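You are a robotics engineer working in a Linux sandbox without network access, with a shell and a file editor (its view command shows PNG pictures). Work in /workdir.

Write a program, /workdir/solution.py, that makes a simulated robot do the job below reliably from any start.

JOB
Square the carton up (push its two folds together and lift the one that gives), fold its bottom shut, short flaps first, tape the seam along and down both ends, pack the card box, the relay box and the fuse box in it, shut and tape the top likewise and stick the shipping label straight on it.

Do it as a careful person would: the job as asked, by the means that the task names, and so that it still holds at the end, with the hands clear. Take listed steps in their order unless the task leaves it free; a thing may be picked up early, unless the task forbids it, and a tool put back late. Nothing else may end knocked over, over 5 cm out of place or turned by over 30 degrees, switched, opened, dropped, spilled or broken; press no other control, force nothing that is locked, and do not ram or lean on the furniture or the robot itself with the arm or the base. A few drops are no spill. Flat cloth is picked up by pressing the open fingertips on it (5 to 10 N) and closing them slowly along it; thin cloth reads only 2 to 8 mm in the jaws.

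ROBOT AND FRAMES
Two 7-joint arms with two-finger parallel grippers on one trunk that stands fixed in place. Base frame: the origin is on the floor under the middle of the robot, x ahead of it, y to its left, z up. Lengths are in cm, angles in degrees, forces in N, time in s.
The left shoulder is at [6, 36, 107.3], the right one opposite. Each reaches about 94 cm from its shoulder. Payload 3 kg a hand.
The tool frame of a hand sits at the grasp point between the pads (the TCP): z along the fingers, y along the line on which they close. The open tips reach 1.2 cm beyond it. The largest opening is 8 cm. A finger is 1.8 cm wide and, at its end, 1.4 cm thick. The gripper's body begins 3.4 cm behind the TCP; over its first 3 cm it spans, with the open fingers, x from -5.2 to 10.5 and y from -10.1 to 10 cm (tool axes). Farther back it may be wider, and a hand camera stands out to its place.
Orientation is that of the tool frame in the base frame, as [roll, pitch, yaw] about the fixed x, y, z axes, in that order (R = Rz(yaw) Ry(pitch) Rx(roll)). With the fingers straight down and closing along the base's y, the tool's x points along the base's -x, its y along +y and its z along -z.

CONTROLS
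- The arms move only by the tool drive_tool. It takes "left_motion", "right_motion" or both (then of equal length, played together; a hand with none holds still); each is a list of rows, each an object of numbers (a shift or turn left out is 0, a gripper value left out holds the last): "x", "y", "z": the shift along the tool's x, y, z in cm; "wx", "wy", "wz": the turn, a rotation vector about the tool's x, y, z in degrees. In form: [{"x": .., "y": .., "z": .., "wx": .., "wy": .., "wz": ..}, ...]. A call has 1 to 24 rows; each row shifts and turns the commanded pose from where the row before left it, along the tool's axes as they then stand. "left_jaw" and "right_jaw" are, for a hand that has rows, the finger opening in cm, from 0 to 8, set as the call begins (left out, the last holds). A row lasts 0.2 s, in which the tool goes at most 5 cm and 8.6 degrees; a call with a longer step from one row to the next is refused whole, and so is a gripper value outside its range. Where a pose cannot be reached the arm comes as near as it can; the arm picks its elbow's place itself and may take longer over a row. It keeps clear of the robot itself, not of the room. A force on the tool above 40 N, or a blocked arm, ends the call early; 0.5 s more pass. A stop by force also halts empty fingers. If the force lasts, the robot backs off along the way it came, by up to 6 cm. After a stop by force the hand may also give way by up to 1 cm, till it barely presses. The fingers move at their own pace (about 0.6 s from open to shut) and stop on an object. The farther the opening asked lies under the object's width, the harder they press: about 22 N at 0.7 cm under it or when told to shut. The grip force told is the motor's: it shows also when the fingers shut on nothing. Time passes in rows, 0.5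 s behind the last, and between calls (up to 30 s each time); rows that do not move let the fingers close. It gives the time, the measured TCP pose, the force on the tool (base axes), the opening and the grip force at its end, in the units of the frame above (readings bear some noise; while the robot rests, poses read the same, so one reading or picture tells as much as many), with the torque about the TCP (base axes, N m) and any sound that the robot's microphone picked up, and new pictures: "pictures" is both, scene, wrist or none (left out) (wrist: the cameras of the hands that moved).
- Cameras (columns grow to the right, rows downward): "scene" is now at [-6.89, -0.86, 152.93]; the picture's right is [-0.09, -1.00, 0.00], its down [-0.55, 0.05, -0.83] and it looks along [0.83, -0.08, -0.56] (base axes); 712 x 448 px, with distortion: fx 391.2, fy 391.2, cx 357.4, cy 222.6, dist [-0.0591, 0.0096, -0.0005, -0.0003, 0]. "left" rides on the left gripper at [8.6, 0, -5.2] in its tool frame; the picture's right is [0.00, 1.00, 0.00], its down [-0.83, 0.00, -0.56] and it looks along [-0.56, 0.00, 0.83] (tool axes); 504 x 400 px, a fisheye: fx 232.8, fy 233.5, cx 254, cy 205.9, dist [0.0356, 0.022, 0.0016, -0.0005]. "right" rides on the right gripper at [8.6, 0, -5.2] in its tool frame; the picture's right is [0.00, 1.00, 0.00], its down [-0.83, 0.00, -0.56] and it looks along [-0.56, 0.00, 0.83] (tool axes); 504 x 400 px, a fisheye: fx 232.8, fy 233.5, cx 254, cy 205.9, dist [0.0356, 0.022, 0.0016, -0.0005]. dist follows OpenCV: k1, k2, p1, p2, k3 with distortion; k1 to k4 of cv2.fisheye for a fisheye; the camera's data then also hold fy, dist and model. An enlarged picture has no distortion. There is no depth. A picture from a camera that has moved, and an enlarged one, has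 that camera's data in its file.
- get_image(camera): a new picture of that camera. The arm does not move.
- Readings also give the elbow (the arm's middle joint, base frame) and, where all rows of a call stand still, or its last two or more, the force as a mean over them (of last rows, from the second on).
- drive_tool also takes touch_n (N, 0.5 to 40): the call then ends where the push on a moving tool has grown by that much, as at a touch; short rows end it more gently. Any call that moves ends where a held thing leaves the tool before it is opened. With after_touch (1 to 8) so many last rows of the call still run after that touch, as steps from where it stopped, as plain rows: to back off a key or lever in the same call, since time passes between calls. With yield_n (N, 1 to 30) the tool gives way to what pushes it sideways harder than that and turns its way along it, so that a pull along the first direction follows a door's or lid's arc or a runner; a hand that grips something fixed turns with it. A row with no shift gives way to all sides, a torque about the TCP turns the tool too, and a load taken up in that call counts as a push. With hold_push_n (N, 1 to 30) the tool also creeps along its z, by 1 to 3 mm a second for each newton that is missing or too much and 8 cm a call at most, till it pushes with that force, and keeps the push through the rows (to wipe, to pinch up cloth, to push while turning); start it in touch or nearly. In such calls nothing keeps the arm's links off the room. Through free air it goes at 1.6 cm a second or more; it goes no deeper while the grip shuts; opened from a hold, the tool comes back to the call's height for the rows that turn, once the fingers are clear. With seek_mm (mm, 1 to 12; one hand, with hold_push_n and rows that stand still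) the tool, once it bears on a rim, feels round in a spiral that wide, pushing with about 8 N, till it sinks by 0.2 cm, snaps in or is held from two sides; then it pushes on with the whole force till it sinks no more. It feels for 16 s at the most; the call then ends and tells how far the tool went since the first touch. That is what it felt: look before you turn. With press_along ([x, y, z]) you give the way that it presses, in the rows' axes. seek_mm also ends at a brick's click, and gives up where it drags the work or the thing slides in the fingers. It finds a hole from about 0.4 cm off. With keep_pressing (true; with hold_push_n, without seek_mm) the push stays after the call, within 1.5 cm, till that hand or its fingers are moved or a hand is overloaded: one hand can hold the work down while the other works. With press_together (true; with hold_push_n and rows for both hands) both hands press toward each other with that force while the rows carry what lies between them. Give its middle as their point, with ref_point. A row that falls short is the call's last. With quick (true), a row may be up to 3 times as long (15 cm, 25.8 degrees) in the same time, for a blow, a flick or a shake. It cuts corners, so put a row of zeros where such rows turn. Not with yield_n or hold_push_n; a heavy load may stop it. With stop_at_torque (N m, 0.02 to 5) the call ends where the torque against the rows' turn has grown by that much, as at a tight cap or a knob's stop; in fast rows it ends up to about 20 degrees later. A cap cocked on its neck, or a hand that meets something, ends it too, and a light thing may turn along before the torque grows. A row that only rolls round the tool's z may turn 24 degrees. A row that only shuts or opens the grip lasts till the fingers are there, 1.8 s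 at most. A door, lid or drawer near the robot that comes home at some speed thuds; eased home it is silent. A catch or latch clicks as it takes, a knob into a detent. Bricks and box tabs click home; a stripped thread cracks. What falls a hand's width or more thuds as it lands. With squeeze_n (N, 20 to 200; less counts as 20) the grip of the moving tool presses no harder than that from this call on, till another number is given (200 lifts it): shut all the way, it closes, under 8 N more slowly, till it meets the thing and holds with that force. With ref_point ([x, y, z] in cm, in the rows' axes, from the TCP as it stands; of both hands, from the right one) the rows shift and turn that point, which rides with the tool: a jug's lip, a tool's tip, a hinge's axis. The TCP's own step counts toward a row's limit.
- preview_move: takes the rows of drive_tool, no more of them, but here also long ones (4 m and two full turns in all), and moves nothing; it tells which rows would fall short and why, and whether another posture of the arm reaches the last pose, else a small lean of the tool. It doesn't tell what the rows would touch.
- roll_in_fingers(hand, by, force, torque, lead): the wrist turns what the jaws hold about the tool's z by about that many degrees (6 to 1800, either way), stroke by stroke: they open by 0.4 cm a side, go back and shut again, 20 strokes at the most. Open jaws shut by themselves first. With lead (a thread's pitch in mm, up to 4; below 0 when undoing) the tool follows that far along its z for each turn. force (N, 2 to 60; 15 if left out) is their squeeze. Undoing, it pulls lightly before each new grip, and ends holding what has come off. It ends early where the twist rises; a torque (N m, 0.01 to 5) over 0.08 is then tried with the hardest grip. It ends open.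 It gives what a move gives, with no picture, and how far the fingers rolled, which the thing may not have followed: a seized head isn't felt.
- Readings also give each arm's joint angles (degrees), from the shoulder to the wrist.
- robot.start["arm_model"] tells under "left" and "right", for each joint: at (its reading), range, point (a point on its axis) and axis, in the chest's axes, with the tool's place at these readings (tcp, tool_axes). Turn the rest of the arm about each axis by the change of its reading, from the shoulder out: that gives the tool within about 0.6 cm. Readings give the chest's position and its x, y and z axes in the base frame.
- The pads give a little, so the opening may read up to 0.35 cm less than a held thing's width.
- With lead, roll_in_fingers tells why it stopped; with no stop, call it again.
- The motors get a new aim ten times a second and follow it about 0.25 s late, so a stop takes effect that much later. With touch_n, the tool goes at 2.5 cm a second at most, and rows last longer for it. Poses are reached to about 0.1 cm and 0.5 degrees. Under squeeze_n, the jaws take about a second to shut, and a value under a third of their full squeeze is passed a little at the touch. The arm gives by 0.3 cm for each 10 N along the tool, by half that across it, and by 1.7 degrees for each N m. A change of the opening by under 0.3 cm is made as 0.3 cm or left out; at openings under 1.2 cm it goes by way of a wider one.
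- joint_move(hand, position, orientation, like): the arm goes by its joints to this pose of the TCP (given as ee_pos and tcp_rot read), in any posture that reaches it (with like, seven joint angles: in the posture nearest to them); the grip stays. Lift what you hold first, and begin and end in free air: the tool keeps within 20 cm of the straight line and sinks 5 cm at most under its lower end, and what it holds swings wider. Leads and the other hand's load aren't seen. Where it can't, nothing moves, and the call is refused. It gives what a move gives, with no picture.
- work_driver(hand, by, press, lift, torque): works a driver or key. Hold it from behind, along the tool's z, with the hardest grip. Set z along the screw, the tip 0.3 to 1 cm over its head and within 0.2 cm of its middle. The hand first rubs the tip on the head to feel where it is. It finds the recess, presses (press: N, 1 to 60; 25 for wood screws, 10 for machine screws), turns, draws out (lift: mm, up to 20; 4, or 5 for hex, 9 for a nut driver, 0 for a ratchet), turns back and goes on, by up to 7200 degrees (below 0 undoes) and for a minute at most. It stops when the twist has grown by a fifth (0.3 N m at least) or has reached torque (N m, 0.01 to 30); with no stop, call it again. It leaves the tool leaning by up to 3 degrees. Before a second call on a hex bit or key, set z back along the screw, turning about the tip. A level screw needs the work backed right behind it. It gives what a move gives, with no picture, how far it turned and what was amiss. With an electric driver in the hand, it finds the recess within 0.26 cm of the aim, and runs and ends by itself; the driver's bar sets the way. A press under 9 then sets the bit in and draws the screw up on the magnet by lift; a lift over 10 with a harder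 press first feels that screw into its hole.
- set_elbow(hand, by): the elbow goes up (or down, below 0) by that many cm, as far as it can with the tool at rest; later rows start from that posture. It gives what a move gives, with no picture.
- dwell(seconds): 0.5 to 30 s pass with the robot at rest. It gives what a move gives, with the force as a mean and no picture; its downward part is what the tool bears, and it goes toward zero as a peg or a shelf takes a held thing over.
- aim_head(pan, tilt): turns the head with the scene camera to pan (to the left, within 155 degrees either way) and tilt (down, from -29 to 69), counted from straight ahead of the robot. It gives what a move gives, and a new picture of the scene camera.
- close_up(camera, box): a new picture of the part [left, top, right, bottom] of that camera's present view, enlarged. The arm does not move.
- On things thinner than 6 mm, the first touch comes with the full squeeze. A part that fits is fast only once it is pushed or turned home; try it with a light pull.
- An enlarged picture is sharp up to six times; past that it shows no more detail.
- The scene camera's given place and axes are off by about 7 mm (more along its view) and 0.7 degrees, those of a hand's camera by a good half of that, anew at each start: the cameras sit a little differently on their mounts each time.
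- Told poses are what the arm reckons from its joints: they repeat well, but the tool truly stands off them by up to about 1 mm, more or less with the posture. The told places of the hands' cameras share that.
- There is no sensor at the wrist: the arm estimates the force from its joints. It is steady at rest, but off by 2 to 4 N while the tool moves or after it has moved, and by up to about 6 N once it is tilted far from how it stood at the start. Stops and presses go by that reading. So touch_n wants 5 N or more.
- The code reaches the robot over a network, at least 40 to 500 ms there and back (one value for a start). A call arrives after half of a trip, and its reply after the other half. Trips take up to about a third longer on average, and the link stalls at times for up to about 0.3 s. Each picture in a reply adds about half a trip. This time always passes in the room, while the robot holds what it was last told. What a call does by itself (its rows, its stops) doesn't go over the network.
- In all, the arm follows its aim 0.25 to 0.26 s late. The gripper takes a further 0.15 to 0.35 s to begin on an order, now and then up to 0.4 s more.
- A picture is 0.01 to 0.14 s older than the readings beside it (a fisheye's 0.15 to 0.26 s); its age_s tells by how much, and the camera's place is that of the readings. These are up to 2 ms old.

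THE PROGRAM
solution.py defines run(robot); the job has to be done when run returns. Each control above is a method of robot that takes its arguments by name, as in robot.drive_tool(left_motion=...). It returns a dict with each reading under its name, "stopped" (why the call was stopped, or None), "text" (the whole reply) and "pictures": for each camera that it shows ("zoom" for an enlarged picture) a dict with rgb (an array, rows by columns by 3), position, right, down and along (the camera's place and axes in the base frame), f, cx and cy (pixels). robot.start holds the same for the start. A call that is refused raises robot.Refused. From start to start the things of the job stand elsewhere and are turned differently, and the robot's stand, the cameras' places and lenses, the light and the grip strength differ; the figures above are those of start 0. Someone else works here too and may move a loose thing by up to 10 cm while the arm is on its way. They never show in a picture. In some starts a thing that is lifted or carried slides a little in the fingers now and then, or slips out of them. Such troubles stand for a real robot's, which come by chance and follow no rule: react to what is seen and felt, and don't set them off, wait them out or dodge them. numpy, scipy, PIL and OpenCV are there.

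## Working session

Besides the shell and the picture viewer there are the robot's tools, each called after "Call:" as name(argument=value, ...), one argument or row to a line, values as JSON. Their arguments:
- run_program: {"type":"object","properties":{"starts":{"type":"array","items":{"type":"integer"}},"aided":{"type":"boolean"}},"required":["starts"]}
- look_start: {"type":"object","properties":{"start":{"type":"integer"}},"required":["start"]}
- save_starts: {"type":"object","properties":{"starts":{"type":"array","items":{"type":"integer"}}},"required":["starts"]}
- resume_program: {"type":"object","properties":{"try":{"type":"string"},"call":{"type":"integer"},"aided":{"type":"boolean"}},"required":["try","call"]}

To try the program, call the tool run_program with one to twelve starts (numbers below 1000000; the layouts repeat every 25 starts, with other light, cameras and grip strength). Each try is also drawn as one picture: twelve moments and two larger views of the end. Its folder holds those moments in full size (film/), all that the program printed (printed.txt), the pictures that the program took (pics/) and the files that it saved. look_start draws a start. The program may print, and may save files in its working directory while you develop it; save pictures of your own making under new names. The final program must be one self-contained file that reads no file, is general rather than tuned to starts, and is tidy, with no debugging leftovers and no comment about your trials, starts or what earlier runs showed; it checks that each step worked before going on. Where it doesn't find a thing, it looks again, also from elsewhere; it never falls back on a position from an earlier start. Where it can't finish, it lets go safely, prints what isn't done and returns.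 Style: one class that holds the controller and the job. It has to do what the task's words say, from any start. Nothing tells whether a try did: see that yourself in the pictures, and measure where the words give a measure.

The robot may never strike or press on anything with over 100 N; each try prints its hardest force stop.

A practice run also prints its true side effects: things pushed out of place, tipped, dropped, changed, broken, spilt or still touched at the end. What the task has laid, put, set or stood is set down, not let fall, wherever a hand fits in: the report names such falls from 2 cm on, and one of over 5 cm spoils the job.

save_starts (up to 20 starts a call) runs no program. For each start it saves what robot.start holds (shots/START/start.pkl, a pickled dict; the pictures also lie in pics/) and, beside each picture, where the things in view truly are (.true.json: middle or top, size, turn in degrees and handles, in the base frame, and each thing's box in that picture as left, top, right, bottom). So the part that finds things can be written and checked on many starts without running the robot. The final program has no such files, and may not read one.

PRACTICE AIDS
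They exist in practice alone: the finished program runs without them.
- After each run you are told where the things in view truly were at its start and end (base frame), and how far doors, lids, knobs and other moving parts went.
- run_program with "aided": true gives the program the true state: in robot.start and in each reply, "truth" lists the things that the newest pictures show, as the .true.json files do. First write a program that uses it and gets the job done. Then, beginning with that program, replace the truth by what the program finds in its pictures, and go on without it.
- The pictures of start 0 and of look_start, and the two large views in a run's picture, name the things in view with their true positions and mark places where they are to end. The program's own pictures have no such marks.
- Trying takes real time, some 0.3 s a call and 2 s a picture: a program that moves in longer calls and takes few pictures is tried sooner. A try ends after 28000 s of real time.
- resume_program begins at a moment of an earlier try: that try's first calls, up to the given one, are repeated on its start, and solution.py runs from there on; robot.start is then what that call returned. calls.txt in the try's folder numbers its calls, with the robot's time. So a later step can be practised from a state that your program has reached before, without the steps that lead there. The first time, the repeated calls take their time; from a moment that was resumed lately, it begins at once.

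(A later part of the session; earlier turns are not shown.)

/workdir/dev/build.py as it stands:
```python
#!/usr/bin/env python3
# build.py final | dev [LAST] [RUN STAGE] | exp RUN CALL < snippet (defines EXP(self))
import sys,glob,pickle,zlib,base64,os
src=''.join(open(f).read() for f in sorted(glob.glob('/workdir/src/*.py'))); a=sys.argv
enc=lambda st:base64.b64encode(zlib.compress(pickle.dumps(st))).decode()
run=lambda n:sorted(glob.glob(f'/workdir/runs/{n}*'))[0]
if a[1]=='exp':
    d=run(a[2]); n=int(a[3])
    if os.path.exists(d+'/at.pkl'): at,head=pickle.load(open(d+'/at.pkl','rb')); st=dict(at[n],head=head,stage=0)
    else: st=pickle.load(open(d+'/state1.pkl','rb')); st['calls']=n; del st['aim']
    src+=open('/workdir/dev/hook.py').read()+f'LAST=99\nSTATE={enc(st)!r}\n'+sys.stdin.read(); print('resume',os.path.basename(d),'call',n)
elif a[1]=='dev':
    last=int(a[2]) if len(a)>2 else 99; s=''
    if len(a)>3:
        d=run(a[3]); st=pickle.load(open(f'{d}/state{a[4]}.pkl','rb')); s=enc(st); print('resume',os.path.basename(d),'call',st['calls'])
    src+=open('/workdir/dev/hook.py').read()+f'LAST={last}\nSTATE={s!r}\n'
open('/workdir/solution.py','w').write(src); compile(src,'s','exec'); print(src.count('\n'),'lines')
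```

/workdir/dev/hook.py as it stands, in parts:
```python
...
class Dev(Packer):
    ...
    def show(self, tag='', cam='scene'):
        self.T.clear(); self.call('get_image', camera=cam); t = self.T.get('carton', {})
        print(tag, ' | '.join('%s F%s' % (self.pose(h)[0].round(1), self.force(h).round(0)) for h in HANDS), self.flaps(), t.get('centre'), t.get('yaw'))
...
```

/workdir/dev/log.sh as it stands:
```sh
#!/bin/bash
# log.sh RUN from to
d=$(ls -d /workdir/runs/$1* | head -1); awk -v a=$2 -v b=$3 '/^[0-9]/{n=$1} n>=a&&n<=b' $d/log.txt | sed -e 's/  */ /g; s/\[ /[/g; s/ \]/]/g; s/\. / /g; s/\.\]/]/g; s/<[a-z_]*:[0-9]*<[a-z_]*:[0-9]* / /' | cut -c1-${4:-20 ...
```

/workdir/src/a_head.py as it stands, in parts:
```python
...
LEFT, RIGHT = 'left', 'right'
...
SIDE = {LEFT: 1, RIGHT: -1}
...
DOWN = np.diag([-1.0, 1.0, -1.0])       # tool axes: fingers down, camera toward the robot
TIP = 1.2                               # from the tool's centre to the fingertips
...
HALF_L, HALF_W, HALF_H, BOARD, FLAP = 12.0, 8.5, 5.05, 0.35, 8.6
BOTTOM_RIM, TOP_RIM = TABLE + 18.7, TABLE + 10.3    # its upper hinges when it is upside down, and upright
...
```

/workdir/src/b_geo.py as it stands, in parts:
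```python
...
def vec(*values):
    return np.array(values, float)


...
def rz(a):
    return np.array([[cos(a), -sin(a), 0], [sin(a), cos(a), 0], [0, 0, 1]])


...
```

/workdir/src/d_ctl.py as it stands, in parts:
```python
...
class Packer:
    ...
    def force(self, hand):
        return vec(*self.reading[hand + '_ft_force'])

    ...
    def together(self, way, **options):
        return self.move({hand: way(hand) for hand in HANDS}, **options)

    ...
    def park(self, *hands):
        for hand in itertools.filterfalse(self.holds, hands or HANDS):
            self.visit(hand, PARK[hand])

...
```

```bash
cd /workdir && grep -h "== 3 fold" runs/*/dev.txt | sed -e 's/.*lb=\([-0-9]*\).*rb=\([-0-9]*\).*/\1 \2/' | sort | uniq -c | sort -k1nr; echo; grep "== 3 fold" runs/*/dev.txt | grep -v "lb=9. .*rb=9" | cut -c1-160; echo; dev/log.sh 138_start16 128 145 330
```

```text
      7 87 88
      7 88 87
      6 86 89
      5 85 90
      5 86 88
      4 88 90
      3 88 88
      3 89 87
      2 87 89
      2 88 86
      2 89 85
      2 89 90
      2 90 86
      1 84 90
      1 84 91
      1 85 89
      1 87 90
      1 87 91
      1 88 85
      1 88 89
      1 88 92
      1 89 88
      1 90 83
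      1 90 84
      1 90 87
      1 91 83
      1 91 88
      1 == 3 fold the short bottom flaps: call 131 t 233 real 24 bw=91 bb=0 rb=87 fb=0 lb=88 lw=89 rw=89 bt=1 ft=1 lt=0 rt=-0
      1 == 3 fold the short bottom flaps: call 142 t 239 real 23 
      1 == 3 fold the short bottom flaps: call 144 t 258 real 23 bw=91 bb=0 rb=86 fb=0 lb=90 lw=89 rw=89 bt=1 ft=0 lt=0 rt=-0
      1 == 3 fold the short bottom flaps: call 145 t 249 real 23 bw=91 bb=0 rb=88 fb=0 lb=87 lw=89 rw=89 bt=1 ft=0 lt=0 rt=-0
      1 == 3 fold the short bottom flaps: call 145 t 265 real 34 bw=91 bb=0 rb=86 fb=0 lb=90 lw=89 rw=89 bt=0 ft=1 lt=0 rt=-0
      1 == 3 fold the short bottom flaps: call 145 t 268 real 24 bw=91 bb=0 rb=88 fb=0 lb=88 lw=89 rw=89 bt=0 ft=1 lt=0 rt=-0
      1 == 3 fold the short bottom flaps: call 146 t 241 real 22 
      1 == 3 fold the short bottom flaps: call 146 t 241 real 24 bw=91 bb=0 fb=0 rb=89 lb=87 lw=89 rw=89 bt=1 ft=1 lt=0 rt=0
      1 == 3 fold the short bottom flaps: call 146 t 256 real 21 
      1 == 3 fold the short bottom flaps: call 147 t 238 real 22 
      1 == 3 fold the short bottom flaps: call 147 t 244 real 22 
      1 == 3 fold the short bottom flaps: call 147 t 248 real 31 bw=91 bb=0 fb=0 rb=89 lb=87 lw=89 rw=89 bt=1 ft=1 lt=0 rt=0
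      1 == 3 fold the short bottom flaps: call 147 t 250 real 23 
      1 == 3 fold the short bottom flaps: call 147 t 267 real 22 
      1 == 3 fold the short bottom flaps: call 148 t 250 real 21 bw=90 bb=0 rb=89 fb=0 lb=87 lw=90 rw=90 bt=0 ft=1 lt=0 rt=-0
      1 == 3 fold the short bottom flaps: call 150 t 248 real 24 bw=91 bb=0 rb=89 fb=0 lb=87 lw=89 rw=89 bt=0 ft=0 lt=-0 rt=-0
      1 == 3 fold the short bottom flaps: call 151 t 243 real 23 bw=90 bb=-0 rb=89 fb=0 lb=86 lw=90 rw=90 bt=1 ft=1 lt=0 rt=0
      1 == 3 fold the short bottom flaps: call 153 t 258 real 30 bw=91 bb=0 rb=88 fb=0 lb=87 lw=89 rw=89 bt=0 ft=1 lt=0 rt=0
      1 == 3 fold the short bottom flaps: call 153 t 259 real 26 bw=91 bb=0 rb=87 fb=0 lb=87 lw=89 rw=89 bt=0 ft=1 lt=0 rt=0
      1 == 3 fold the short bottom flaps: call 155 t 252 real 23 bw=91 bb=0 fb=0 rb=88 lb=87 lw=89 rw=89 bt=1 ft=1 lt=0 rt=-0
      1 == 3 fold the short bottom flaps: call 155 t 254 real 22 
      1 == 3 fold the short bottom flaps: call 155 t 261 real 22 
      1 == 3 fold the short bottom flaps: call 155 t 262 real 23 bw=90 bb=0 rb=89 fb=0 lb=88 lw=90 rw=90 bt=0 ft=1 lt=0 rt=0
      1 == 3 fold the short bottom flaps: call 156 t 263 real 31 bw=91 bb=0 rb=89 fb=0 lb=86 lw=89 rw=89 bt=0 ft=0 lt=0 rt=-0
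      1 == 3 fold the short bottom flaps: call 156 t 276 real 23 
      1 == 3 fold the short bottom flaps: call 156 t 298 real 24 
      1 == 3 fold the short bottom flaps: call 157 t 262 real 21 
      1 == 3 fold the short bottom flaps: call 158 t 263 real 30 bw=91 bb=0 rb=89 fb=0 lb=86 lw=89 rw=89 bt=1 ft=0 lt=0 rt=-0
      1 == 3 fold the short bottom flaps: call 158 t 265 real 24 
      1 == 3 fold the short bottom flaps: call 158 t 268 real 22 
      1 == 3 fold the short bottom flaps: call 158 t 313 real 25 
      1 == 3 fold the short bottom flaps: call 159 t 264 real 25 bw=91 bb=0 rb=88 fb=0 lb=87 lw=89 rw=89 bt=1 ft=1 lt=-0 rt=-0
      1 == 3 fold the short bottom flaps: call 159 t 271 real 22 
      1 == 3 fold the short bottom flaps: call 159 t 273 real 23 
      1 == 3 fold the short bottom flaps: call 161 t 269 real 21 bw=90 bb=0 rb=89 fb=0 lb=86 lw=90 rw=90 bt=1 ft=1 lt=0 rt=0
      1 == 3 fold the short bottom flaps: call 163 t 285 real 22 
      1 == 3 fold the short bottom flaps: call 165 t 278 real 31 bw=90 bb=0 rb=90 fb=0 lb=86 lw=90 rw=90 bt=0 ft=1 lt=0 rt=-0
      1 == 3 fold the short bottom flaps: call 165 t 333 real 27 
      1 == 3 fold the short bottom flaps: call 166 t 262 real 21 
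      1 == 3 fold the short bottom flaps: call 167 t 282 real 30 bw=90 bb=0 rb=88 fb=0 lb=87 lw=90 rw=90 bt=1 ft=1 lt=0 rt=0
      1 == 3 fold the short bottom flaps: call 168 t 271 real 29 bw=91 bb=0 rb=88 fb=0 lb=87 lw=89 rw=89 bt=1 ft=0 lt=0 rt=-0
      1 == 3 fold the short bottom flaps: call 174 t 270 real 26 bw=91 bb=-0 rb=90 fb=0 lb=86 lw=89 rw=89 bt=1 ft=0 lt=0 rt=0
      1 == 3 fold the short bottom flaps: call 175 t 273 real 21 bw=91 bb=0 fb=0 rb=89 lb=87 lw=89 rw=89 bt=0 ft=0 lt=0 rt=-0
      1 == 3 fold the short bottom flaps: call 176 t 311 real 24 bw=91 bb=-0 fb=0 rb=88 lb=89 lw=89 rw=89 bt=1 ft=0 lt=0 rt=0
      1 == 3 fold the short bottom flaps: call 176 t 351 real 25 
      1 == 3 fold the short bottom flaps: call 177 t 310 real 30 bw=91 bb=-0 fb=0 rb=88 lb=88 lw=89 rw=89 bt=1 ft=0 lt=0 rt=0
      1 == 3 fold the short bottom flaps: call 177 t 310 real 33 bw=91 bb=-0 fb=0 rb=87 lb=89 lw=89 rw=89 bt=0 ft=1 lt=0 rt=0
      1 == 3 fold the short bottom flaps: call 178 t 312 real 25 bw=91 bb=-0 fb=0 rb=86 lb=90 lw=89 rw=89 bt=0 ft=0 lt=0 rt=0
      1 == 3 fold the short bottom flaps: call 179 t 312 real 33 bw=91 bb=-0 fb=0 rb=88 lb=88 lw=89 rw=89 bt=0 ft=1 lt=0 rt=0
      1 == 3 fold the short bottom flaps: call 187 t 320 real 24 
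      1 == 3 fold the short bottom flaps: call 196 t 338 real 33 bw=90 bb=-0 fb=0 rb=88 lb=88 lw=90 rw=90 bt=0 ft=1 lt=0 rt=0
      1 == 3 fold the short bottom flaps: call 202 t 328 real 23 
      1 == 3 fold the short bottom flaps: call 217 t 352 real 22 
      1 == 3 fold the short bottom flaps: call 242 t 414 real 25 bw=91 bb=-0 fb=0 rb=89 lb=87 lw=89 rw=89 bt=0 ft=1 lt=0 rt=0
      1 == 3 fold the short bottom flaps: call 249 t 365 real 23 bw=91 bb=0 rb=88 fb=0 lb=87 lw=89 rw=89 bt=0 ft=1 lt=0 rt=-0

runs/077_start1/dev.txt:== 3 fold the short bottom flaps: call 147 t 240 real 24 bw=91 fb=0 lb=87 bb=0 rb=88 lw=89 rw=89 bt=1 ft=1 lt=-0 rt=-0
runs/077_start2/dev.txt:== 3 fold the short bottom flaps: call 174 t 270 real 26 bw=91 bb=-0 rb=90 fb=0 lb=86 lw=89 rw=89 bt=1 ft=0 lt=0 rt=0
runs/077_start5/dev.txt:== 3 fold the short bottom flaps: call 131 t 233 real 24 bw=91 bb=0 rb=87 fb=0 lb=88 lw=89 rw=89 bt=1 ft=1 lt=0 rt=-0
runs/078_start16/dev.txt:== 3 fold the short bottom flaps: call 145 t 233 real 24 bw=91 lb=88 fb=0 bb=0 rb=85 lw=89 rw=89 bt=1 ft=0 lt=0 rt=-0
runs/078_start17/dev.txt:== 3 fold the short bottom flaps: call 148 t 237 real 23 bw=91 bb=0 fb=0 lb=86 rb=89 lw=89 rw=89 bt=0 ft=1 lt=0 rt=-0
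runs/078_start2/dev.txt:== 3 fold the short bottom flaps: call 151 t 243 real 23 bw=90 bb=-0 rb=89 fb=0 lb=86 lw=90 rw=90 bt=1 ft=1 lt=0 rt=0
runs/078_start4/dev.txt:== 3 fold the short bottom flaps: call 171 t 273 real 22 bw=91 bb=-0 fb=0 lb=88 rb=87 lw=89 rw=89 bt=0 ft=1 lt=0 rt=0
runs/078_start6/dev.txt:== 3 fold the short bottom flaps: call 160 t 300 real 26 bw=90 bb=0 fb=0 lb=91 rb=88 lw=90 rw=90 bt=1 ft=0 lt=-0 rt=-0
runs/078_start8/dev.txt:== 3 fold the short bottom flaps: call 145 t 263 real 24 bw=91 lb=88 fb=0 bb=-0 rb=89 lw=89 rw=89 lt=0 ft=1 bt=1 rt=0
runs/083_start10/dev.txt:== 3 fold the short bottom flaps: call 145 t 268 real 24 bw=91 bb=0 rb=88 fb=0 lb=88 lw=89 rw=89 bt=0 ft=1 lt=0 rt=-0
runs/083_start11/dev.txt:== 3 fold the short bottom flaps: call 156 t 294 real 24 bw=91 lb=84 fb=0 bb=0 rb=91 lw=89 rw=89 lt=0 ft=0 bt=0 rt=-0
runs/083_start12/dev.txt:== 3 fold the short bottom flaps: call 175 t 273 real 21 bw=91 bb=0 fb=0 rb=89 lb=87 lw=89 rw=89 bt=0 ft=0 lt=0 rt=-0
runs/083_start16/dev.txt:== 3 fold the short bottom flaps: call 144 t 241 real 21 bw=91 lb=89 fb=0 bb=0 rb=85 lw=89 rw=89 bt=1 ft=0 lt=0 rt=-0
runs/083_start17/dev.txt:== 3 fold the short bottom flaps: call 144 t 238 real 21 bw=90 bb=0 fb=0 lb=86 rb=89 lw=90 rw=90 bt=0 ft=1 lt=0 rt=-0
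runs/083_start2/dev.txt:== 3 fold the short bottom flaps: call 249 t 365 real 23 bw=91 bb=0 rb=88 fb=0 lb=87 lw=89 rw=89 bt=0 ft=1 lt=0 rt=-0
runs/083_start3/dev.txt:== 3 fold the short bottom flaps: call 158 t 301 real 25 bw=91 bb=0 fb=0 lb=88 rb=90 lw=89 rw=89 bt=1 ft=0 lt=0 rt=0
runs/083_start4/dev.txt:== 3 fold the short bottom flaps: call 224 t 348 real 21 bw=91 bb=-0 fb=0 lb=85 rb=90 lw=89 rw=89 bt=0 ft=0 lt=0 rt=0
runs/083_start5/dev.txt:== 3 fold the short bottom flaps: call 144 t 258 real 23 bw=91 bb=0 rb=86 fb=0 lb=90 lw=89 rw=89 bt=1 ft=0 lt=0 rt=-0
runs/083_start6/dev.txt:== 3 fold the short bottom flaps: call 169 t 332 real 35 bw=90 bb=0 fb=0 lb=89 rb=90 lw=90 rw=90 bt=0 ft=1 lt=0 rt=-0
runs/083_start7/dev.txt:== 3 fold the short bottom flaps: call 179 t 276 real 20 bw=91 fb=0 lb=87 bb=-0 rb=88 lw=89 rw=89 lt=0 ft=0 bt=0 rt=0
runs/083_start9/dev.txt:== 3 fold the short bottom flaps: call 176 t 306 real 23 bw=91 lb=89 fb=0 bb=0 rb=87 lw=89 rw=89 lt=0 ft=1 bt=1 rt=-0
runs/088_start1/dev.txt:== 3 fold the short bottom flaps: call 144 t 253 real 22 bw=91 fb=0 lb=86 bb=0 rb=89 lw=89 rw=89 bt=0 ft=1 lt=0 rt=0
runs/088_start13/dev.txt:== 3 fold the short bottom flaps: call 189 t 314 real 21 bw=91 lb=88 fb=0 bb=0 rb=87 lw=89 rw=89 bt=0 ft=1 lt=0 rt=0
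runs/088_start14/dev.txt:== 3 fold the short bottom flaps: call 159 t 286 real 22 bw=90 bb=0 fb=0 lb=88 rb=88 lw=90 rw=90 bt=0 ft=1 lt=0 rt=-0
runs/088_start15/dev.txt:== 3 fold the short bottom flaps: call 157 t 294 real 23 bw=91 fb=0 lb=89 bb=0 rb=87 lw=89 rw=89 lt=0 ft=0 bt=1 rt=-0
runs/088_start16/dev.txt:== 3 fold the short bottom flaps: call 153 t 247 real 23 bw=91 lb=90 fb=0 bb=0 rb=84 lw=89 rw=89 bt=0 ft=1 lt=0 rt=-0
runs/088_start18/dev.txt:== 3 fold the short bottom flaps: call 145 t 259 real 22 bw=90 fb=0 lb=90 bb=0 rb=86 lw=90 rw=90 bt=0 ft=1 lt=0 rt=-0
runs/088_start20/dev.txt:== 3 fold the short bottom flaps: call 145 t 248 real 22 bw=91 bb=0 fb=0 lb=86 rb=89 lw=89 rw=89 bt=0 ft=1 lt=0 rt=-0
runs/088_start21/dev.txt:== 3 fold the short bottom flaps: call 191 t 374 real 25 bw=90 fb=0 lb=87 bb=0 rb=91 lw=90 rw=90 lt=0 ft=1 bt=0 rt=0
runs/088_start22/dev.txt:== 3 fold the short bottom flaps: call 177 t 297 real 21 bw=91 bb=0 fb=0 lb=87 rb=88 lw=89 rw=89 bt=0 ft=1 lt=0 rt=0
runs/088_start23/dev.txt:== 3 fold the short bottom flaps: call 170 t 279 real 22 bw=90 bb=0 fb=0 lb=88 rb=87 lw=90 rw=90 bt=0 lt=0 ft=1 rt=0
runs/088_start24/dev.txt:== 3 fold the short bottom flaps: call 145 t 249 real 23 bw=91 bb=0 rb=88 fb=0 lb=87 lw=89 rw=89 bt=1 ft=0 lt=0 rt=-0
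runs/088_start8/dev.txt:== 3 fold the short bottom flaps: call 153 t 274 real 21 bw=91 lb=88 fb=0 bb=0 rb=87 lw=89 rw=89 lt=0 ft=1 bt=0 rt=0
runs/099_start25/dev.txt:== 3 fold the short bottom flaps: call 202 t 328 real 23 
runs/099_start27/dev.txt:== 3 fold the short bottom flaps: call 156 t 276 real 23 
runs/099_start28/dev.txt:== 3 fold the short bottom flaps: call 159 t 273 real 23 
runs/099_start30/dev.txt:== 3 fold the short bottom flaps: call 158 t 265 real 24 
runs/099_start33/dev.txt:== 3 fold the short bottom flaps: call 155 t 254 real 22 
runs/099_start38/dev.txt:== 3 fold the short bottom flaps: call 217 t 352 real 22 
runs/099_start39/dev.txt:== 3 fold the short bottom flaps: call 187 t 320 real 24 
runs/099_start41/dev.txt:== 3 fold the short bottom flaps: call 146 t 241 real 22 
runs/099_start43/dev.txt:== 3 fold the short bottom flaps: call 155 t 261 real 22 
runs/099_start44/dev.txt:== 3 fold the short bottom flaps: call 166 t 262 real 21 
runs/099_start45/dev.txt:== 3 fold the short bottom flaps: call 147 t 238 real 22 
runs/099_start46/dev.txt:== 3 fold the short bottom flaps: call 165 t 333 real 27 
runs/111_start51/dev.txt:== 3 fold the short bottom flaps: call 147 t 250 real 23 
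runs/111_start54/dev.txt:== 3 fold the short bottom flaps: call 156 t 298 real 24 
runs/111_start56/dev.txt:== 3 fold the short bottom flaps: call 158 t 268 real 22 
runs/111_start57/dev.txt:== 3 fold the short bottom flaps: call 142 t 239 real 23 
runs/111_start59/dev.txt:== 3 fold the short bottom flaps: call 163 t 285 real 22 
runs/111_start60/dev.txt:== 3 fold the short bottom flaps: call 146 t 256 real 21 
runs/111_start61/dev.txt:== 3 fold the short bottom flaps: call 159 t 271 real 22 
runs/111_start62/dev.txt:== 3 fold the short bottom flaps: call 147 t 267 real 22 
runs/111_start65/dev.txt:== 3 fold the short bottom flaps: call 157 t 262 real 21 
runs/111_start67/dev.txt:== 3 fold the short bottom flaps: call 147 t 244 real 22 
runs/111_start72/dev.txt:== 3 fold the short bottom flaps: call 176 t 351 real 25 
runs/111_start73/dev.txt:== 3 fold the short bottom flaps: call 158 t 313 real 25 
runs/113_start0/dev.txt:== 3 fold the short bottom flaps: call 242 t 414 real 25 bw=91 bb=-0 fb=0 rb=89 lb=87 lw=89 rw=89 bt=0 ft=1 lt=0 rt=0
runs/113_start12/dev.txt:== 3 fold the short bottom flaps: call 155 t 252 real 23 bw=91 bb=0 fb=0 rb=88 lb=87 lw=89 rw=89 bt=1 ft=1 lt=0 rt=-0
runs/113_start16/dev.txt:== 3 fold the short bottom flaps: call 144 t 241 real 21 bw=91 lb=90 fb=0 bb=0 rb=83 lw=89 rw=89 bt=1 ft=0 lt=0 rt=-0
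runs/113_start19/dev.txt:== 3 fold the short bottom flaps: call 161 t 269 real 21 bw=90 bb=0 rb=89 fb=0 lb=86 lw=90 rw=90 bt=1 ft=1 lt=0 rt=0
runs/113_start2/dev.txt:== 3 fold the short bottom flaps: call 148 t 250 real 21 bw=90 bb=0 rb=89 fb=0 lb=87 lw=90 rw=90 bt=0 ft=1 lt=0 rt=-0
runs/113_start4/dev.txt:== 3 fold the short bottom flaps: call 167 t 276 real 22 bw=91 bb=0 fb=0 lb=85 rb=90 lw=89 rw=89 bt=0 ft=1 lt=0 rt=0
runs/113_start6/dev.txt:== 3 fold the short bottom flaps: call 180 t 344 real 34 bw=90 bb=0 fb=0 lb=88 rb=90 lw=90 rw=90 bt=0 ft=0 lt=0 rt=-0
runs/113_start8/dev.txt:== 3 fold the short bottom flaps: call 153 t 274 real 21 bw=91 lb=88 fb=0 bb=-0 rb=87 lw=89 rw=89 lt=0 ft=0 bt=1 rt=0
runs/114_start0/dev.txt:== 3 fold the short bottom flaps: call 178 t 312 real 25 bw=91 bb=-0 fb=0 rb=86 lb=90 lw=89 rw=89 bt=0 ft=0 lt=0 rt=0
runs/114_start12/dev.txt:== 3 fold the short bottom flaps: call 146 t 241 real 24 bw=91 bb=0 fb=0 rb=89 lb=87 lw=89 rw=89 bt=1 ft=1 lt=0 rt=0
runs/114_start13/dev.txt:== 3 fold the short bottom flaps: call 187 t 304 real 23 bw=91 lb=86 fb=0 bb=-0 rb=88 lw=89 rw=89 bt=1 ft=0 lt=0 rt=0
runs/114_start16/dev.txt:== 3 fold the short bottom flaps: call 153 t 255 real 25 bw=90 lb=89 fb=0 bb=0 rb=85 lw=90 rw=90 bt=0 ft=0 lt=0 rt=-0
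runs/114_start19/dev.txt:== 3 fold the short bottom flaps: call 153 t 259 real 26 bw=91 bb=0 rb=87 fb=0 lb=87 lw=89 rw=89 bt=0 ft=1 lt=0 rt=0
runs/114_start2/dev.txt:== 3 fold the short bottom flaps: call 150 t 248 real 24 bw=91 bb=0 rb=89 fb=0 lb=87 lw=89 rw=89 bt=0 ft=0 lt=-0 rt=-0
runs/114_start21/dev.txt:== 3 fold the short bottom flaps: call 158 t 322 real 27 bw=90 fb=0 lb=89 bb=0 rb=88 lw=90 rw=90 lt=-0 ft=0 bt=0 rt=-0
runs/114_start4/dev.txt:== 3 fold the short bottom flaps: call 165 t 270 real 23 bw=91 bb=0 fb=0 lb=84 rb=90 lw=89 rw=89 bt=0 ft=1 lt=0 rt=0
runs/114_start8/dev.txt:== 3 fold the short bottom flaps: call 155 t 275 real 25 bw=91 lb=89 fb=0 bb=-0 rb=87 lw=89 rw=89 lt=0 ft=0 bt=0 rt=0
runs/114_start9/dev.txt:== 3 fold the short bottom flaps: call 826 t 1378 real 22 bw=90 lb=88 fb=0 bb=0 rb=88 lw=90 rw=90 lt=0 ft=0 bt=0 rt=0
runs/115_start0/dev.txt:== 3 fold the short bottom flaps: call 196 t 338 real 33 bw=90 bb=-0 fb=0 rb=88 lb=88 lw=90 rw=90 bt=0 ft=1 lt=0 rt=0
runs/115_start13/dev.txt:== 3 fold the short bottom flaps: call 189 t 301 real 34 bw=91 lb=85 fb=0 bb=-0 rb=90 lw=89 rw=89 bt=0 ft=0 lt=0 rt=-0
runs/115_start21/dev.txt:== 3 fold the short bottom flaps: call 172 t 332 real 36 bw=91 fb=0 lb=87 bb=0 rb=90 lw=89 rw=89 lt=0 ft=0 bt=0 rt=-0
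runs/115_start4/dev.txt:== 3 fold the short bottom flaps: call 158 t 261 real 34 bw=91 bb=0 fb=0 lb=86 rb=88 lw=89 rw=89 bt=1 ft=0 lt=-0 rt=-0
runs/115_start6/dev.txt:== 3 fold the short bottom flaps: call 170 t 327 real 35 bw=90 bb=0 fb=0 lb=88 rb=90 lw=90 rw=90 bt=1 ft=0 lt=0 rt=-0
runs/115_start8/dev.txt:== 3 fold the short bottom flaps: call 155 t 278 real 36 bw=91 lb=87 fb=0 bb=-0 rb=88 lw=89 rw=89 lt=0 ft=1 bt=1 rt=0
runs/124_start108/dev.txt:== 3 fold the short bottom flaps: call 155 t 253 real 29 bw=91 lb=86 fb=0 bb=-0 rb=88 lw=89 rw=89 lt=0 ft=1 bt=0 rt=0
runs/124_start111/dev.txt:== 3 fold the short bottom flaps: call 168 t 271 real 29 bw=91 bb=0 rb=88 fb=0 lb=87 lw=89 rw=89 bt=1 ft=0 lt=0 rt=-0
runs/125_start0/dev.txt:== 3 fold the short bottom flaps: call 176 t 311 real 24 bw=91 bb=-0 fb=0 rb=88 lb=89 lw=89 rw=89 bt=1 ft=0 lt=0 rt=0
runs/125_start108/dev.txt:== 3 fold the short bottom flaps: call 158 t 257 real 23 bw=91 lb=86 fb=0 bb=-0 rb=89 lw=89 rw=89 lt=0 ft=1 bt=0 rt=0
runs/125_start111/dev.txt:== 3 fold the short bottom flaps: call 159 t 264 real 25 bw=91 bb=0 rb=88 fb=0 lb=87 lw=89 rw=89 bt=1 ft=1 lt=-0 rt=-0
runs/125_start13/dev.txt:== 3 fold the short bottom flaps: call 201 t 330 real 24 bw=91 lb=88 fb=0 bb=-0 rb=87 lw=89 rw=89 bt=0 ft=1 lt=0 rt=0
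runs/125_start16/dev.txt:== 3 fold the short bottom flaps: call 173 t 299 real 24 bw=91 lb=88 fb=0 bb=0 rb=86 lw=89 rw=89 bt=1 ft=0 lt=0 rt=-0
runs/125_start19/dev.txt:== 3 fold the short bottom flaps: call 155 t 262 real 23 bw=90 bb=0 rb=89 fb=0 lb=88 lw=90 rw=90 bt=0 ft=1 lt=0 rt=0
runs/125_start4/dev.txt:== 3 fold the short bottom flaps: call 155 t 260 real 25 bw=91 bb=0 fb=0 lb=85 rb=90 lw=89 rw=89 bt=1 ft=1 lt=0 rt=-0
runs/125_start9/dev.txt:== 3 fold the short bottom flaps: call 184 t 329 real 24 bw=91 lb=88 fb=0 bb=0 rb=87 lw=89 rw=89 lt=0 ft=1 bt=1 rt=0
runs/127_start0/dev.txt:== 3 fold the short bottom flaps: call 179 t 312 real 33 bw=91 bb=-0 fb=0 rb=88 lb=88 lw=89 rw=89 bt=0 ft=1 lt=0 rt=0
runs/127_start108/dev.txt:== 3 fold the short bottom flaps: call 155 t 256 real 27 bw=90 lb=86 fb=0 bb=-0 rb=88 lw=90 rw=90 lt=0 ft=0 bt=0 rt=0
runs/127_start111/dev.txt:== 3 fold the short bottom flaps: call 158 t 263 real 30 bw=91 bb=0 rb=89 fb=0 lb=86 lw=89 rw=89 bt=1 ft=0 lt=0 rt=-0
runs/127_start13/dev.txt:== 3 fold the short bottom flaps: call 255 t 404 real 29 bw=91 lb=88 fb=0 bb=0 rb=86 lw=89 rw=89 bt=0 ft=1 lt=0 rt=0
runs/127_start19/dev.txt:== 3 fold the short bottom flaps: call 167 t 282 real 30 bw=90 bb=0 rb=88 fb=0 lb=87 lw=90 rw=90 bt=1 ft=1 lt=0 rt=0
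runs/127_start4/dev.txt:== 3 fold the short bottom flaps: call 157 t 266 real 31 bw=90 bb=0 fb=-0 lb=87 rb=88 lw=90 rw=90 bt=0 ft=1 lt=-0 rt=-0
runs/127_start6/dev.txt:== 3 fold the short bottom flaps: call 157 t 309 real 33 bw=90 bb=0 fb=0 lb=89 rb=90 lw=90 rw=90 bt=1 ft=0 lt=0 rt=0
runs/127_start9/dev.txt:== 3 fold the short bottom flaps: call 177 t 314 real 31 bw=90 lb=87 fb=0 bb=0 rb=88 lw=90 rw=90 lt=0 ft=0 bt=0 rt=-0
runs/128_start0/dev.txt:== 3 fold the short bottom flaps: call 177 t 310 real 30 bw=91 bb=-0 fb=0 rb=88 lb=88 lw=89 rw=89 bt=1 ft=0 lt=0 rt=0
runs/128_start111/dev.txt:== 3 fold the short bottom flaps: call 165 t 278 real 31 bw=90 bb=0 rb=90 fb=0 lb=86 lw=90 rw=90 bt=0 ft=1 lt=0 rt=-0
runs/128_start13/dev.txt:== 3 fold the short bottom flaps: call 171 t 293 real 29 bw=90 lb=86 fb=0 bb=0 rb=88 lw=90 rw=90 bt=1 ft=0 lt=0 rt=-0
runs/128_start19/dev.txt:== 3 fold the short bottom flaps: call 153 t 258 real 30 bw=91 bb=0 rb=88 fb=0 lb=87 lw=89 rw=89 bt=0 ft=1 lt=0 rt=0
runs/128_start6/dev.txt:== 3 fold the short bottom flaps: call 157 t 311 real 32 bw=91 bb=0 fb=0 lb=88 rb=92 lw=89 rw=89 bt=1 ft=0 lt=0 rt=-0
runs/128_start9/dev.txt:== 3 fold the short bottom flaps: call 179 t 315 real 32 bw=91 lb=87 fb=0 bb=0 rb=89 lw=89 rw=89 lt=0 ft=1 bt=1 rt=-0
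runs/130_start113/dev.txt:== 3 fold the short bottom flaps: call 188 t 324 real 27 bw=90 fb=0 bb=0 lb=86 rb=89 lw=90 rw=90 ft=1 lt=0 bt=0 rt=0
runs/130_start116/dev.txt:== 3 fold the short bottom flaps: call 152 t 271 real 31 bw=91 lb=88 fb=0 bb=0 rb=88 lw=89 rw=89 lt=0 ft=0 bt=0 rt=-0
runs/138_start0/dev.txt:== 3 fold the short bottom flaps: call 177 t 310 real 33 bw=91 bb=-0 fb=0 rb=87 lb=89 lw=89 rw=89 bt=0 ft=1 lt=0 rt=0
runs/138_start10/dev.txt:== 3 fold the short bottom flaps: call 145 t 265 real 34 bw=91 bb=0 rb=86 fb=0 lb=90 lw=89 rw=89 bt=0 ft=1 lt=0 rt=-0
runs/138_start12/dev.txt:== 3 fold the short bottom flaps: call 147 t 248 real 31 bw=91 bb=0 fb=0 rb=89 lb=87 lw=89 rw=89 bt=1 ft=1 lt=0 rt=0
runs/138_start14/dev.txt:== 3 fold the short bottom flaps: call 246 t 432 real 28 bw=91 bb=0 fb=0 lb=90 rb=87 lw=89 rw=89 bt=1 ft=1 lt=0 rt=0
runs/138_start16/dev.txt:== 3 fold the short bottom flaps: call 144 t 242 real 31 bw=90 lb=91 fb=0 bb=0 rb=83 lw=90 rw=90 bt=0 ft=0 lt=0 rt=-0
runs/138_start18/dev.txt:== 3 fold the short bottom flaps: call 144 t 259 real 31 bw=91 fb=0 lb=90 bb=0 rb=86 lw=89 rw=89 bt=0 ft=1 lt=0 rt=-0
runs/138_start2/dev.txt:== 3 fold the short bottom flaps: call 156 t 263 real 31 bw=91 bb=0 rb=89 fb=0 lb=86 lw=89 rw=89 bt=0 ft=0 lt=0 rt=-0
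runs/138_start20/dev.txt:== 3 fold the short bottom flaps: call 146 t 248 real 29 bw=91 bb=0 fb=0 lb=85 rb=90 lw=89 rw=89 bt=1 ft=1 lt=0 rt=0
runs/138_start22/dev.txt:== 3 fold the short bottom flaps: call 179 t 295 real 32 bw=91 bb=0 fb=0 lb=87 rb=88 lw=89 rw=89 bt=0 ft=1 lt=0 rt=0
runs/138_start4/dev.txt:== 3 fold the short bottom flaps: call 156 t 257 real 28 bw=91 bb=0 fb=0 lb=85 rb=89 lw=89 rw=89 bt=1 ft=1 lt=0 rt=0
runs/138_start6/dev.txt:== 3 fold the short bottom flaps: call 157 t 306 real 35 bw=91 bb=0 fb=0 lb=88 rb=90 lw=89 rw=89 bt=1 ft=0 lt=0 rt=-0
runs/138_start8/dev.txt:== 3 fold the short bottom flaps: call 216 t 373 real 35 bw=91 lb=87 fb=0 bb=-0 rb=89 lw=89 rw=89 lt=0 ft=1 bt=1 rt=0

128 j _drop_call:1946 l [71.1 2.4 110.3] F[1 2 -2] M[0.03, 0.29, -0.07] w6.98 q[29 36 -3 61 2 83 25]
129 d _drop_call:1946 l [71.1 2.4 107.6] F[1 2 -1] M[-0.17, 0.24, -0.08] w7.97 q[29 36 -3 66 2 78 25]
130 j _drop_call:1946 r [70 -42.6 110.3] F[2 0 0] M[-0.22, 0.26, 0.01] w6.98 q[-7 16 1 93 0 71 -4]
131 d _drop_call:1946 r [70 -42.5 107.5] F[1 -1 1] M[0.07, -0.03, -0.01] w7.99 q[-7 16 1 96 0 68 -4]
136 d _drop_call:1946 l [70.7 -5.9 91.3] F[1 -2 6] M[-0.26, 0.14, 0.0] w7.99 q[34 52 -1 63 2 65 31] | r [70.3 -33.9 91.3] F[1 0 8] M[0.38, 0.04, 0.12] w7.99 q[-1 27 3 106 -1 47 3]
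137 d _drop_call:1946 l [70.6 -4.8 89.9] F[1 -7 -1] M[0.16, 0.16, -0.02] w7.99 q[33 51 -1 67 1 63 30] | r [70.2 -35 89.9] F[1 6 -0] M[0.03, 0.29, -0.05] w7.99 q[-2 28 3 106 -2 46 3]
138 d _drop_call:1946 l [70.7 -2.4 107.6] F[1 -0 -1] M[0.13, 0.05, -0.05] w7.97 q[32 42 -2 55 1 82 30] | r [70.2 -37.4 107.6] F[2 1 -2] M[-0.14, 0.28, -0.15] w7.99 q[-3 16 2 96 -1 68 0]
139 d _drop_call:1946 l [69 -1.4 110.4] F[1 2 -1] M[-0.01, 0.08, -0.2] w7.97 q[32 36 -2 61 1 82 30]
140 j _drop_call:1946 l [41.9 52 110.3] F[1 -0 -2] M[0.23, 0.19, -0.18] w7.97 q[-23 -29 -1 142 0 66 -24]
141 d _drop_call:1946 r [70.2 -37.4 110.3] F[2 1 1] M[-0.21, 0.5, 0.0] w7.99 q[-3 16 2 93 0 71 0]
142 j _drop_call:1946 r [42 -60 110.3] F[1 -1 0] M[-0.02, 0.06, 0.01] w7.99 q[-34 -21 0 136 0 65 -34]
145 j _drop_call:1946 r [77.3 -20.6 110.3] F[1 0 0] M[-0.15, -0.02, -0.1] w7.99 q[11 35 2 63 -1 82 -77]
```

```bash
cd /workdir && for s in 0 2 4 12; do echo == $s; grep -A2 fold_short_flaps runs/138_start$s/log.txt | grep -v '^--' | grep "fold_short" | sed -e 's/  */ /g; s/\[ /[/g; s/ \]/]/g; s/\. / /g; s/\.\]/]/g' | cut -c1-330 | tail -4; grep "== [23]" runs/138_start$s/dev.txt;  done
```

```text
== 0
169 d _drop_call:1946<fold_short_flaps:1223<traced:1880 l [67.7 -6 91.2] F[0 -1 4] M[-0.07, 0.17, 0.11] w8.00 q[35 45 -1 74 1 60 33] | r [67.5 -34 91.3] F[3 4 7] M[-0.06, 0.02, 0.08] w8.00 q[-1 23 3 112 -1 45 3]
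170 d _drop_call:1946<fold_short_flaps:1223<traced:1880 l [67.7 -4.8 89.9] F[-1 -6 -3] M[0.27, -0.02, 0.1] w8.00 q[34 45 -1 77 1 58 32] | r [67.4 -35.1 90] F[1 8 0] M[-0.32, 0.12, 0.26] w8.00 q[-1 24 2 113 -1 44 2]
171 d _drop_call:1946<fold_short_flaps:1223<traced:1880 l [67.8 -2.4 107.6] F[0 0 -3] M[-0.06, 0.15, 0.27] w7.97 q[33 35 -1 68 1 77 31] | r [67.4 -37.5 107.6] F[1 2 -2] M[-0.22, 0.3, 0.14] w8.00 q[-3 11 1 103 0 66 -1]
== 2 stand it upside down: call 160 t 279 real 60 bw=90 bb=-0 fb=0 rb=-0 lb=0 lw=90 rw=90 bt=-0 ft=1 lt=0 rt=0
== 3 fold the short bottom flaps: call 177 t 310 real 33 bw=91 bb=-0 fb=0 rb=87 lb=89 lw=89 rw=89 bt=0 ft=1 lt=0 rt=0
== 2
148 d _drop_call:1946<fold_short_flaps:1223<traced:1880 l [67.5 -5.9 91.2] F[1 -3 5] M[-0.25, -0.02, -0.12] w8.01 q[35 45 -1 76 1 59 34] | r [67.6 -33.8 91.1] F[0 3 4] M[0.27, -0.03, 0.09] w8.01 q[0 23 2 112 -1 45 2]
149 d _drop_call:1946<fold_short_flaps:1223<traced:1880 l [67.4 -4.6 89.9] F[-2 -5 1] M[0.07, -0.23, -0.17] w8.01 q[34 44 -1 78 1 58 33] | r [67.5 -35 89.9] F[2 5 -4] M[0.02, 0.33, -0.06] w8.01 q[-1 24 2 113 -1 44 1]
150 d _drop_call:1946<fold_short_flaps:1223<traced:1880 l [67.4 -2.3 107.5] F[-2 1 0] M[-0.07, -0.28, -0.25] w7.98 q[33 34 -1 70 0 77 32] | r [67.5 -37.4 107.6] F[1 2 -3] M[0.06, 0.09, -0.33] w7.98 q[-2 11 1 103 0 66 -1]
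== 2 stand it upside down: call 139 t 234 real 60 bw=90 bb=0 rb=-0 fb=0 lb=0 lw=90 rw=90 bt=0 ft=0 lt=0 rt=-0
== 3 fold the short bottom flaps: call 156 t 263 real 31 bw=91 bb=0 rb=89 fb=0 lb=86 lw=89 rw=89 bt=0 ft=0 lt=0 rt=-0
== 4
148 d _drop_call:1946<fold_short_flaps:1223<traced:1880 l [67.8 -6.2 91.2] F[2 -1 5] M[-0.21, 0.11, 0.19] w8.01 q[35 46 -1 74 1 60 33] | r [67.4 -34.1 91.2] F[0 2 5] M[0.26, -0.08, -0.01] w8.01 q[-1 23 3 113 -1 44 3]
149 d _drop_call:1946<fold_short_flaps:1223<traced:1880 l [67.7 -5 89.9] F[0 -5 0] M[-0.1, -0.01, 0.07] w8.01 q[34 45 -1 76 1 58 32] | r [67.3 -35.3 89.9] F[-1 4 -1] M[0.11, -0.05, -0.13] w8.01 q[-2 24 2 113 -1 43 2]
150 d _drop_call:1946<fold_short_flaps:1223<traced:1880 l [68 -2.6 107.6] F[1 1 -1] M[-0.05, 0.06, 0.11] w7.98 q[32 35 -1 67 1 78 31] | r [67.3 -37.6 107.6] F[-2 0 -1] M[-0.04, -0.16, -0.33] w8.01 q[-3 11 1 104 0 65 0]
== 2 stand it upside down: call 139 t 228 real 56 bw=89 bb=0 fb=0 lb=0 rb=-0 lw=91 rw=91 bt=-0 ft=1 lt=0 rt=0
== 3 fold the short bottom flaps: call 156 t 257 real 28 bw=91 bb=0 fb=0 lb=85 rb=89 lw=89 rw=89 bt=1 ft=1 lt=0 rt=0
== 12
139 d _drop_call:1946<fold_short_flaps:1223<traced:1880 l [67.7 -6 91.2] F[1 -2 3] M[-0.21, 0.13, 0.06] w8.00 q[34 45 0 74 1 60 33] | r [67.4 -34 91.2] F[2 2 5] M[0.19, 0.22, 0.22] w8.00 q[-1 23 3 113 -1 44 3]
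140 d _drop_call:1946<fold_short_flaps:1223<traced:1880 l [67.6 -4.8 89.9] F[2 -4 -2] M[-0.18, 0.24, -0.08] w8.00 q[34 45 0 77 1 58 32] | r [67.5 -35.2 89.9] F[2 4 -2] M[0.1, 0.37, 0.1] w8.00 q[-2 24 3 113 -1 43 2]
141 d _drop_call:1946<fold_short_flaps:1223<traced:1880 l [67.8 -2.5 107.6] F[1 1 -3] M[-0.18, 0.13, 0.05] w8.00 q[32 35 0 68 0 77 31] | r [67.3 -37.5 107.6] F[1 0 -0] M[-0.07, 0.25, -0.16] w8.00 q[-3 11 2 103 0 66 0]
== 2 stand it upside down: call 130 t 218 real 64 bw=89 bb=0 fb=0 rb=-0 lb=0 lw=91 rw=91 bt=0 ft=0 lt=0 rt=0
== 3 fold the short bottom flaps: call 147 t 248 real 31 bw=91 bb=0 fb=0 rb=89 lb=87 lw=89 rw=89 bt=1 ft=1 lt=0 rt=0
```

```bash
cd /workdir
cat > dev/x_short.py <<'E'
def EXP(self):
    def fork(hand, inward, up):
        place = vec(SIDE[hand] * (HALF_L + 5.5 - inward), 0, BOTTOM_RIM - BOARD + up + TIP)
        return place, rz(-90) @ DOWN
    carton = self.things['carton']
    self.together(lambda hand: [fork(hand, *s) for s in ((-3, 6.5), (2, 6), (3, 3.5), (3.3, -3.6), (2.6, -3.6))], frame=carton, step=1)
    self.show('2.6')
    for d in (2.3, 2.0, 1.8, 1.6, 1.4, 1.2):
        self.together(lambda hand: [fork(hand, d, -3.6)], frame=carton, step=0.3)
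        self.show(str(d))
        if (self.force(RIGHT) - self.force(LEFT))[1] > 40: break
    self.together(lambda hand: [fork(hand, *s) for s in ((3.3, -3.6), (3.3, 5), (0, 14))], frame=carton, step=1)
    self.park(); self.show('end')
E
python3 dev/build.py exp 138_start16 135 < dev/x_short.py
```

```text
resume 138_start16 call 135
1937 lines
```

Call:
resume_program(
  try="138_start16",
  call=135,
  aided=true,
)

```text
start 16: the program ran to its end; ended at 248 s after 21 calls; force stops 0; side effects: none; picture: runs/139_start16/film.png
truly, at the start (base frame, cm): carton middle [69.7, -27.0, 74.2], turned -82.0 degrees; card box middle [69.3, 1.6, 75.8], turned -50.0 degrees; carton inside top [65.3, -27.6, 82.8], turned -82.0 degrees; relay box middle [84.8, 20.2, 75.4], turned 153.0 degrees; fuse box middle [67.5, 18.3, 75.6], turned 85.0 degrees; shipping label middle [88.6, -2.7, 81.5], turned -89.0 degrees; carton left bottom flap middle [60.3, -24.8, 74.9], turned to 0.0 degrees (shut 90.0, open 0.0); carton front bottom flap middle [60.4, -28.3, 74.2], turned to 0.0 degrees (shut 90.0, open 0.0); carton back bottom flap middle [62.8, -45.2, 75.2], turned to 0.0 degrees (shut 90.0, open 0.0); carton left wall middle [69.2, -23.5, 74.9], turned to 2.0 degrees (shut 90.0, open 0.0); carton back wall middle [72.1, -43.8, 75.2], turned to 178.0 degrees (shut 90.0, open 0.0)
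truly, at the end (base frame, cm): carton middle [61.8, -19.7, 87.6], turned -90.0 degrees; card box middle [68.9, 28.5, 75.8], turned 0.0 degrees; carton inside top [70.5, -19.8, 92.1], turned -90.0 degrees; relay box middle [84.8, 20.2, 75.4], turned 153.0 degrees; fuse box middle [76.4, 13.5, 75.6], turned 90.0 degrees; shipping label middle [88.6, -2.7, 81.5], turned -89.0 degrees
truly, parts that move: carton left bottom flap turns from 90 (shut) to 0 (open) degrees: 0 at the start, 0 to 172 on the way, 102.6 at the end; carton front bottom flap turns from 90 (shut) to 0 (open) degrees: 0 at the start, 0 to 0.2 on the way, 0.2 at the end; carton back bottom flap turns from 90 (shut) to 0 (open) degrees: 0 at the start, 0 to 0 on the way, 0 at the end; carton left wall turns from 90 (shut) to 0 (open) degrees: 2 at the start, 2 to 133.7 on the way, 88.9 at the end; carton back wall turns from 90 (shut) to 0 (open) degrees: 178 at the start, 46.3 to 178 on the way, 91.1 at the end; carton back top flap turns from 90 (shut) to 0 (open) degrees: 0 at the start, -0.8 to 0.2 on the way, 0.1 at the end; carton front top flap turns from 90 (shut) to 0 (open) degrees: 0 at the start, 0 to 1 on the way, 0.7 at the end; carton left top flap turns from 90 (shut) to 0 (open) degrees: 0 at the start, 0 to 0 on the way, 0 at the end
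2.6 [70.8 -5.4 90. ] F[ 2. -4.  1.] | [ 70.3 -34.6  90. ] F[2. 5. 2.] bw=89 lb=158 rb=156 fb=0 bb=0 lw=91 rw=91 lt=0 rt=-0 bt=-0 [61.8, -20.0, 87.6] -91.0
2.3 [70.8 -5.2 89.9] F[ 1. -4. -0.] | [ 70.2 -34.9  89.9] F[ 2.  5. -0.] bw=90 lb=163 rb=160 fb=0 bb=0 lw=90 rw=90 lt=0 rt=-0 ft=1 [61.8, -20.0, 87.6] -91.0
2.0 [70.9 -4.8 90. ] F[ 1. -4. -0.] | [ 70.2 -35.2  89.9] F[ 2.  6. -1.] bw=91 lb=172 rb=160 bb=0 fb=0 lw=89 rw=89 lt=0 rt=-0 bt=-0 [61.8, -20.1, 87.7] -91.0
1.8 [70.8 -4.7 89.9] F[ 2. -4. -0.] | [ 70.2 -35.4  89.9] F[ 3.  6. -1.] bw=91 lb=172 rb=166 bb=0 fb=0 lw=89 rw=89 lt=0 rt=-0 bt=-0 [61.8, -19.9, 87.8] -91.0
1.6 [70.8 -4.5 89.9] F[ 1. -4. -1.] | [ 70.3 -35.6  89.9] F[ 2.  6. -1.] bw=91 lb=172 rb=172 bb=0 fb=0 lw=89 rw=89 lt=0 rt=-0 ft=1 [61.8, -19.8, 87.8] -91.0
1.4 [70.8 -4.4 89.9] F[ 1. -8. -1.] | [ 70.2 -35.6  89.9] F[ 2.  9. -2.] bw=91 lb=172 rb=172 bb=0 fb=0 lw=89 rw=89 lt=0 rt=-0 ft=1 [61.8, -19.8, 87.8] -91.0
1.2 [70.8 -4.4 90. ] F[  1. -11.  -2.] | [ 70.2 -35.6  89.9] F[ 2. 13. -2.] bw=91 lb=172 rb=172 bb=0 fb=0 lw=89 rw=89 lt=0 rt=-0 ft=1 [61.7, -19.8, 87.9] -91.0
end [ 42.   52.  110.3] F[2. 1. 0.] | [ 42.  -60.  110.3] F[2. 0. 0.]  [61.8, -19.7, 87.6] -90.0
== 0 exp: call 156 t 248 real 32 
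end at stage 1
```

```bash
cd /workdir && cat > dev/x_short.py <<'E'
def EXP(self):
    def fork(hand, inward, up):
        place = vec(SIDE[hand] * (HALF_L + 5.5 - inward), 0, BOTTOM_RIM - BOARD + up + TIP)
        return place, rz(-90) @ DOWN
    carton = self.things['carton']
    self.together(lambda hand: [fork(hand, *s) for s in ((-3, 6.5), (2, 6), (3, 3.5), (3.3, -3.6), (2, -3.6))], frame=carton, step=1)
    self.show('2')
    self.together(lambda hand: [fork(hand, *s) for s in ((3.3, -3.6), (3.3, 5), (0, 14))], frame=carton, step=1)
    self.show('end')
E
python3 dev/build.py exp 138_start16 135 < dev/x_short.py
```

```text
resume 138_start16 call 135
1933 lines
```

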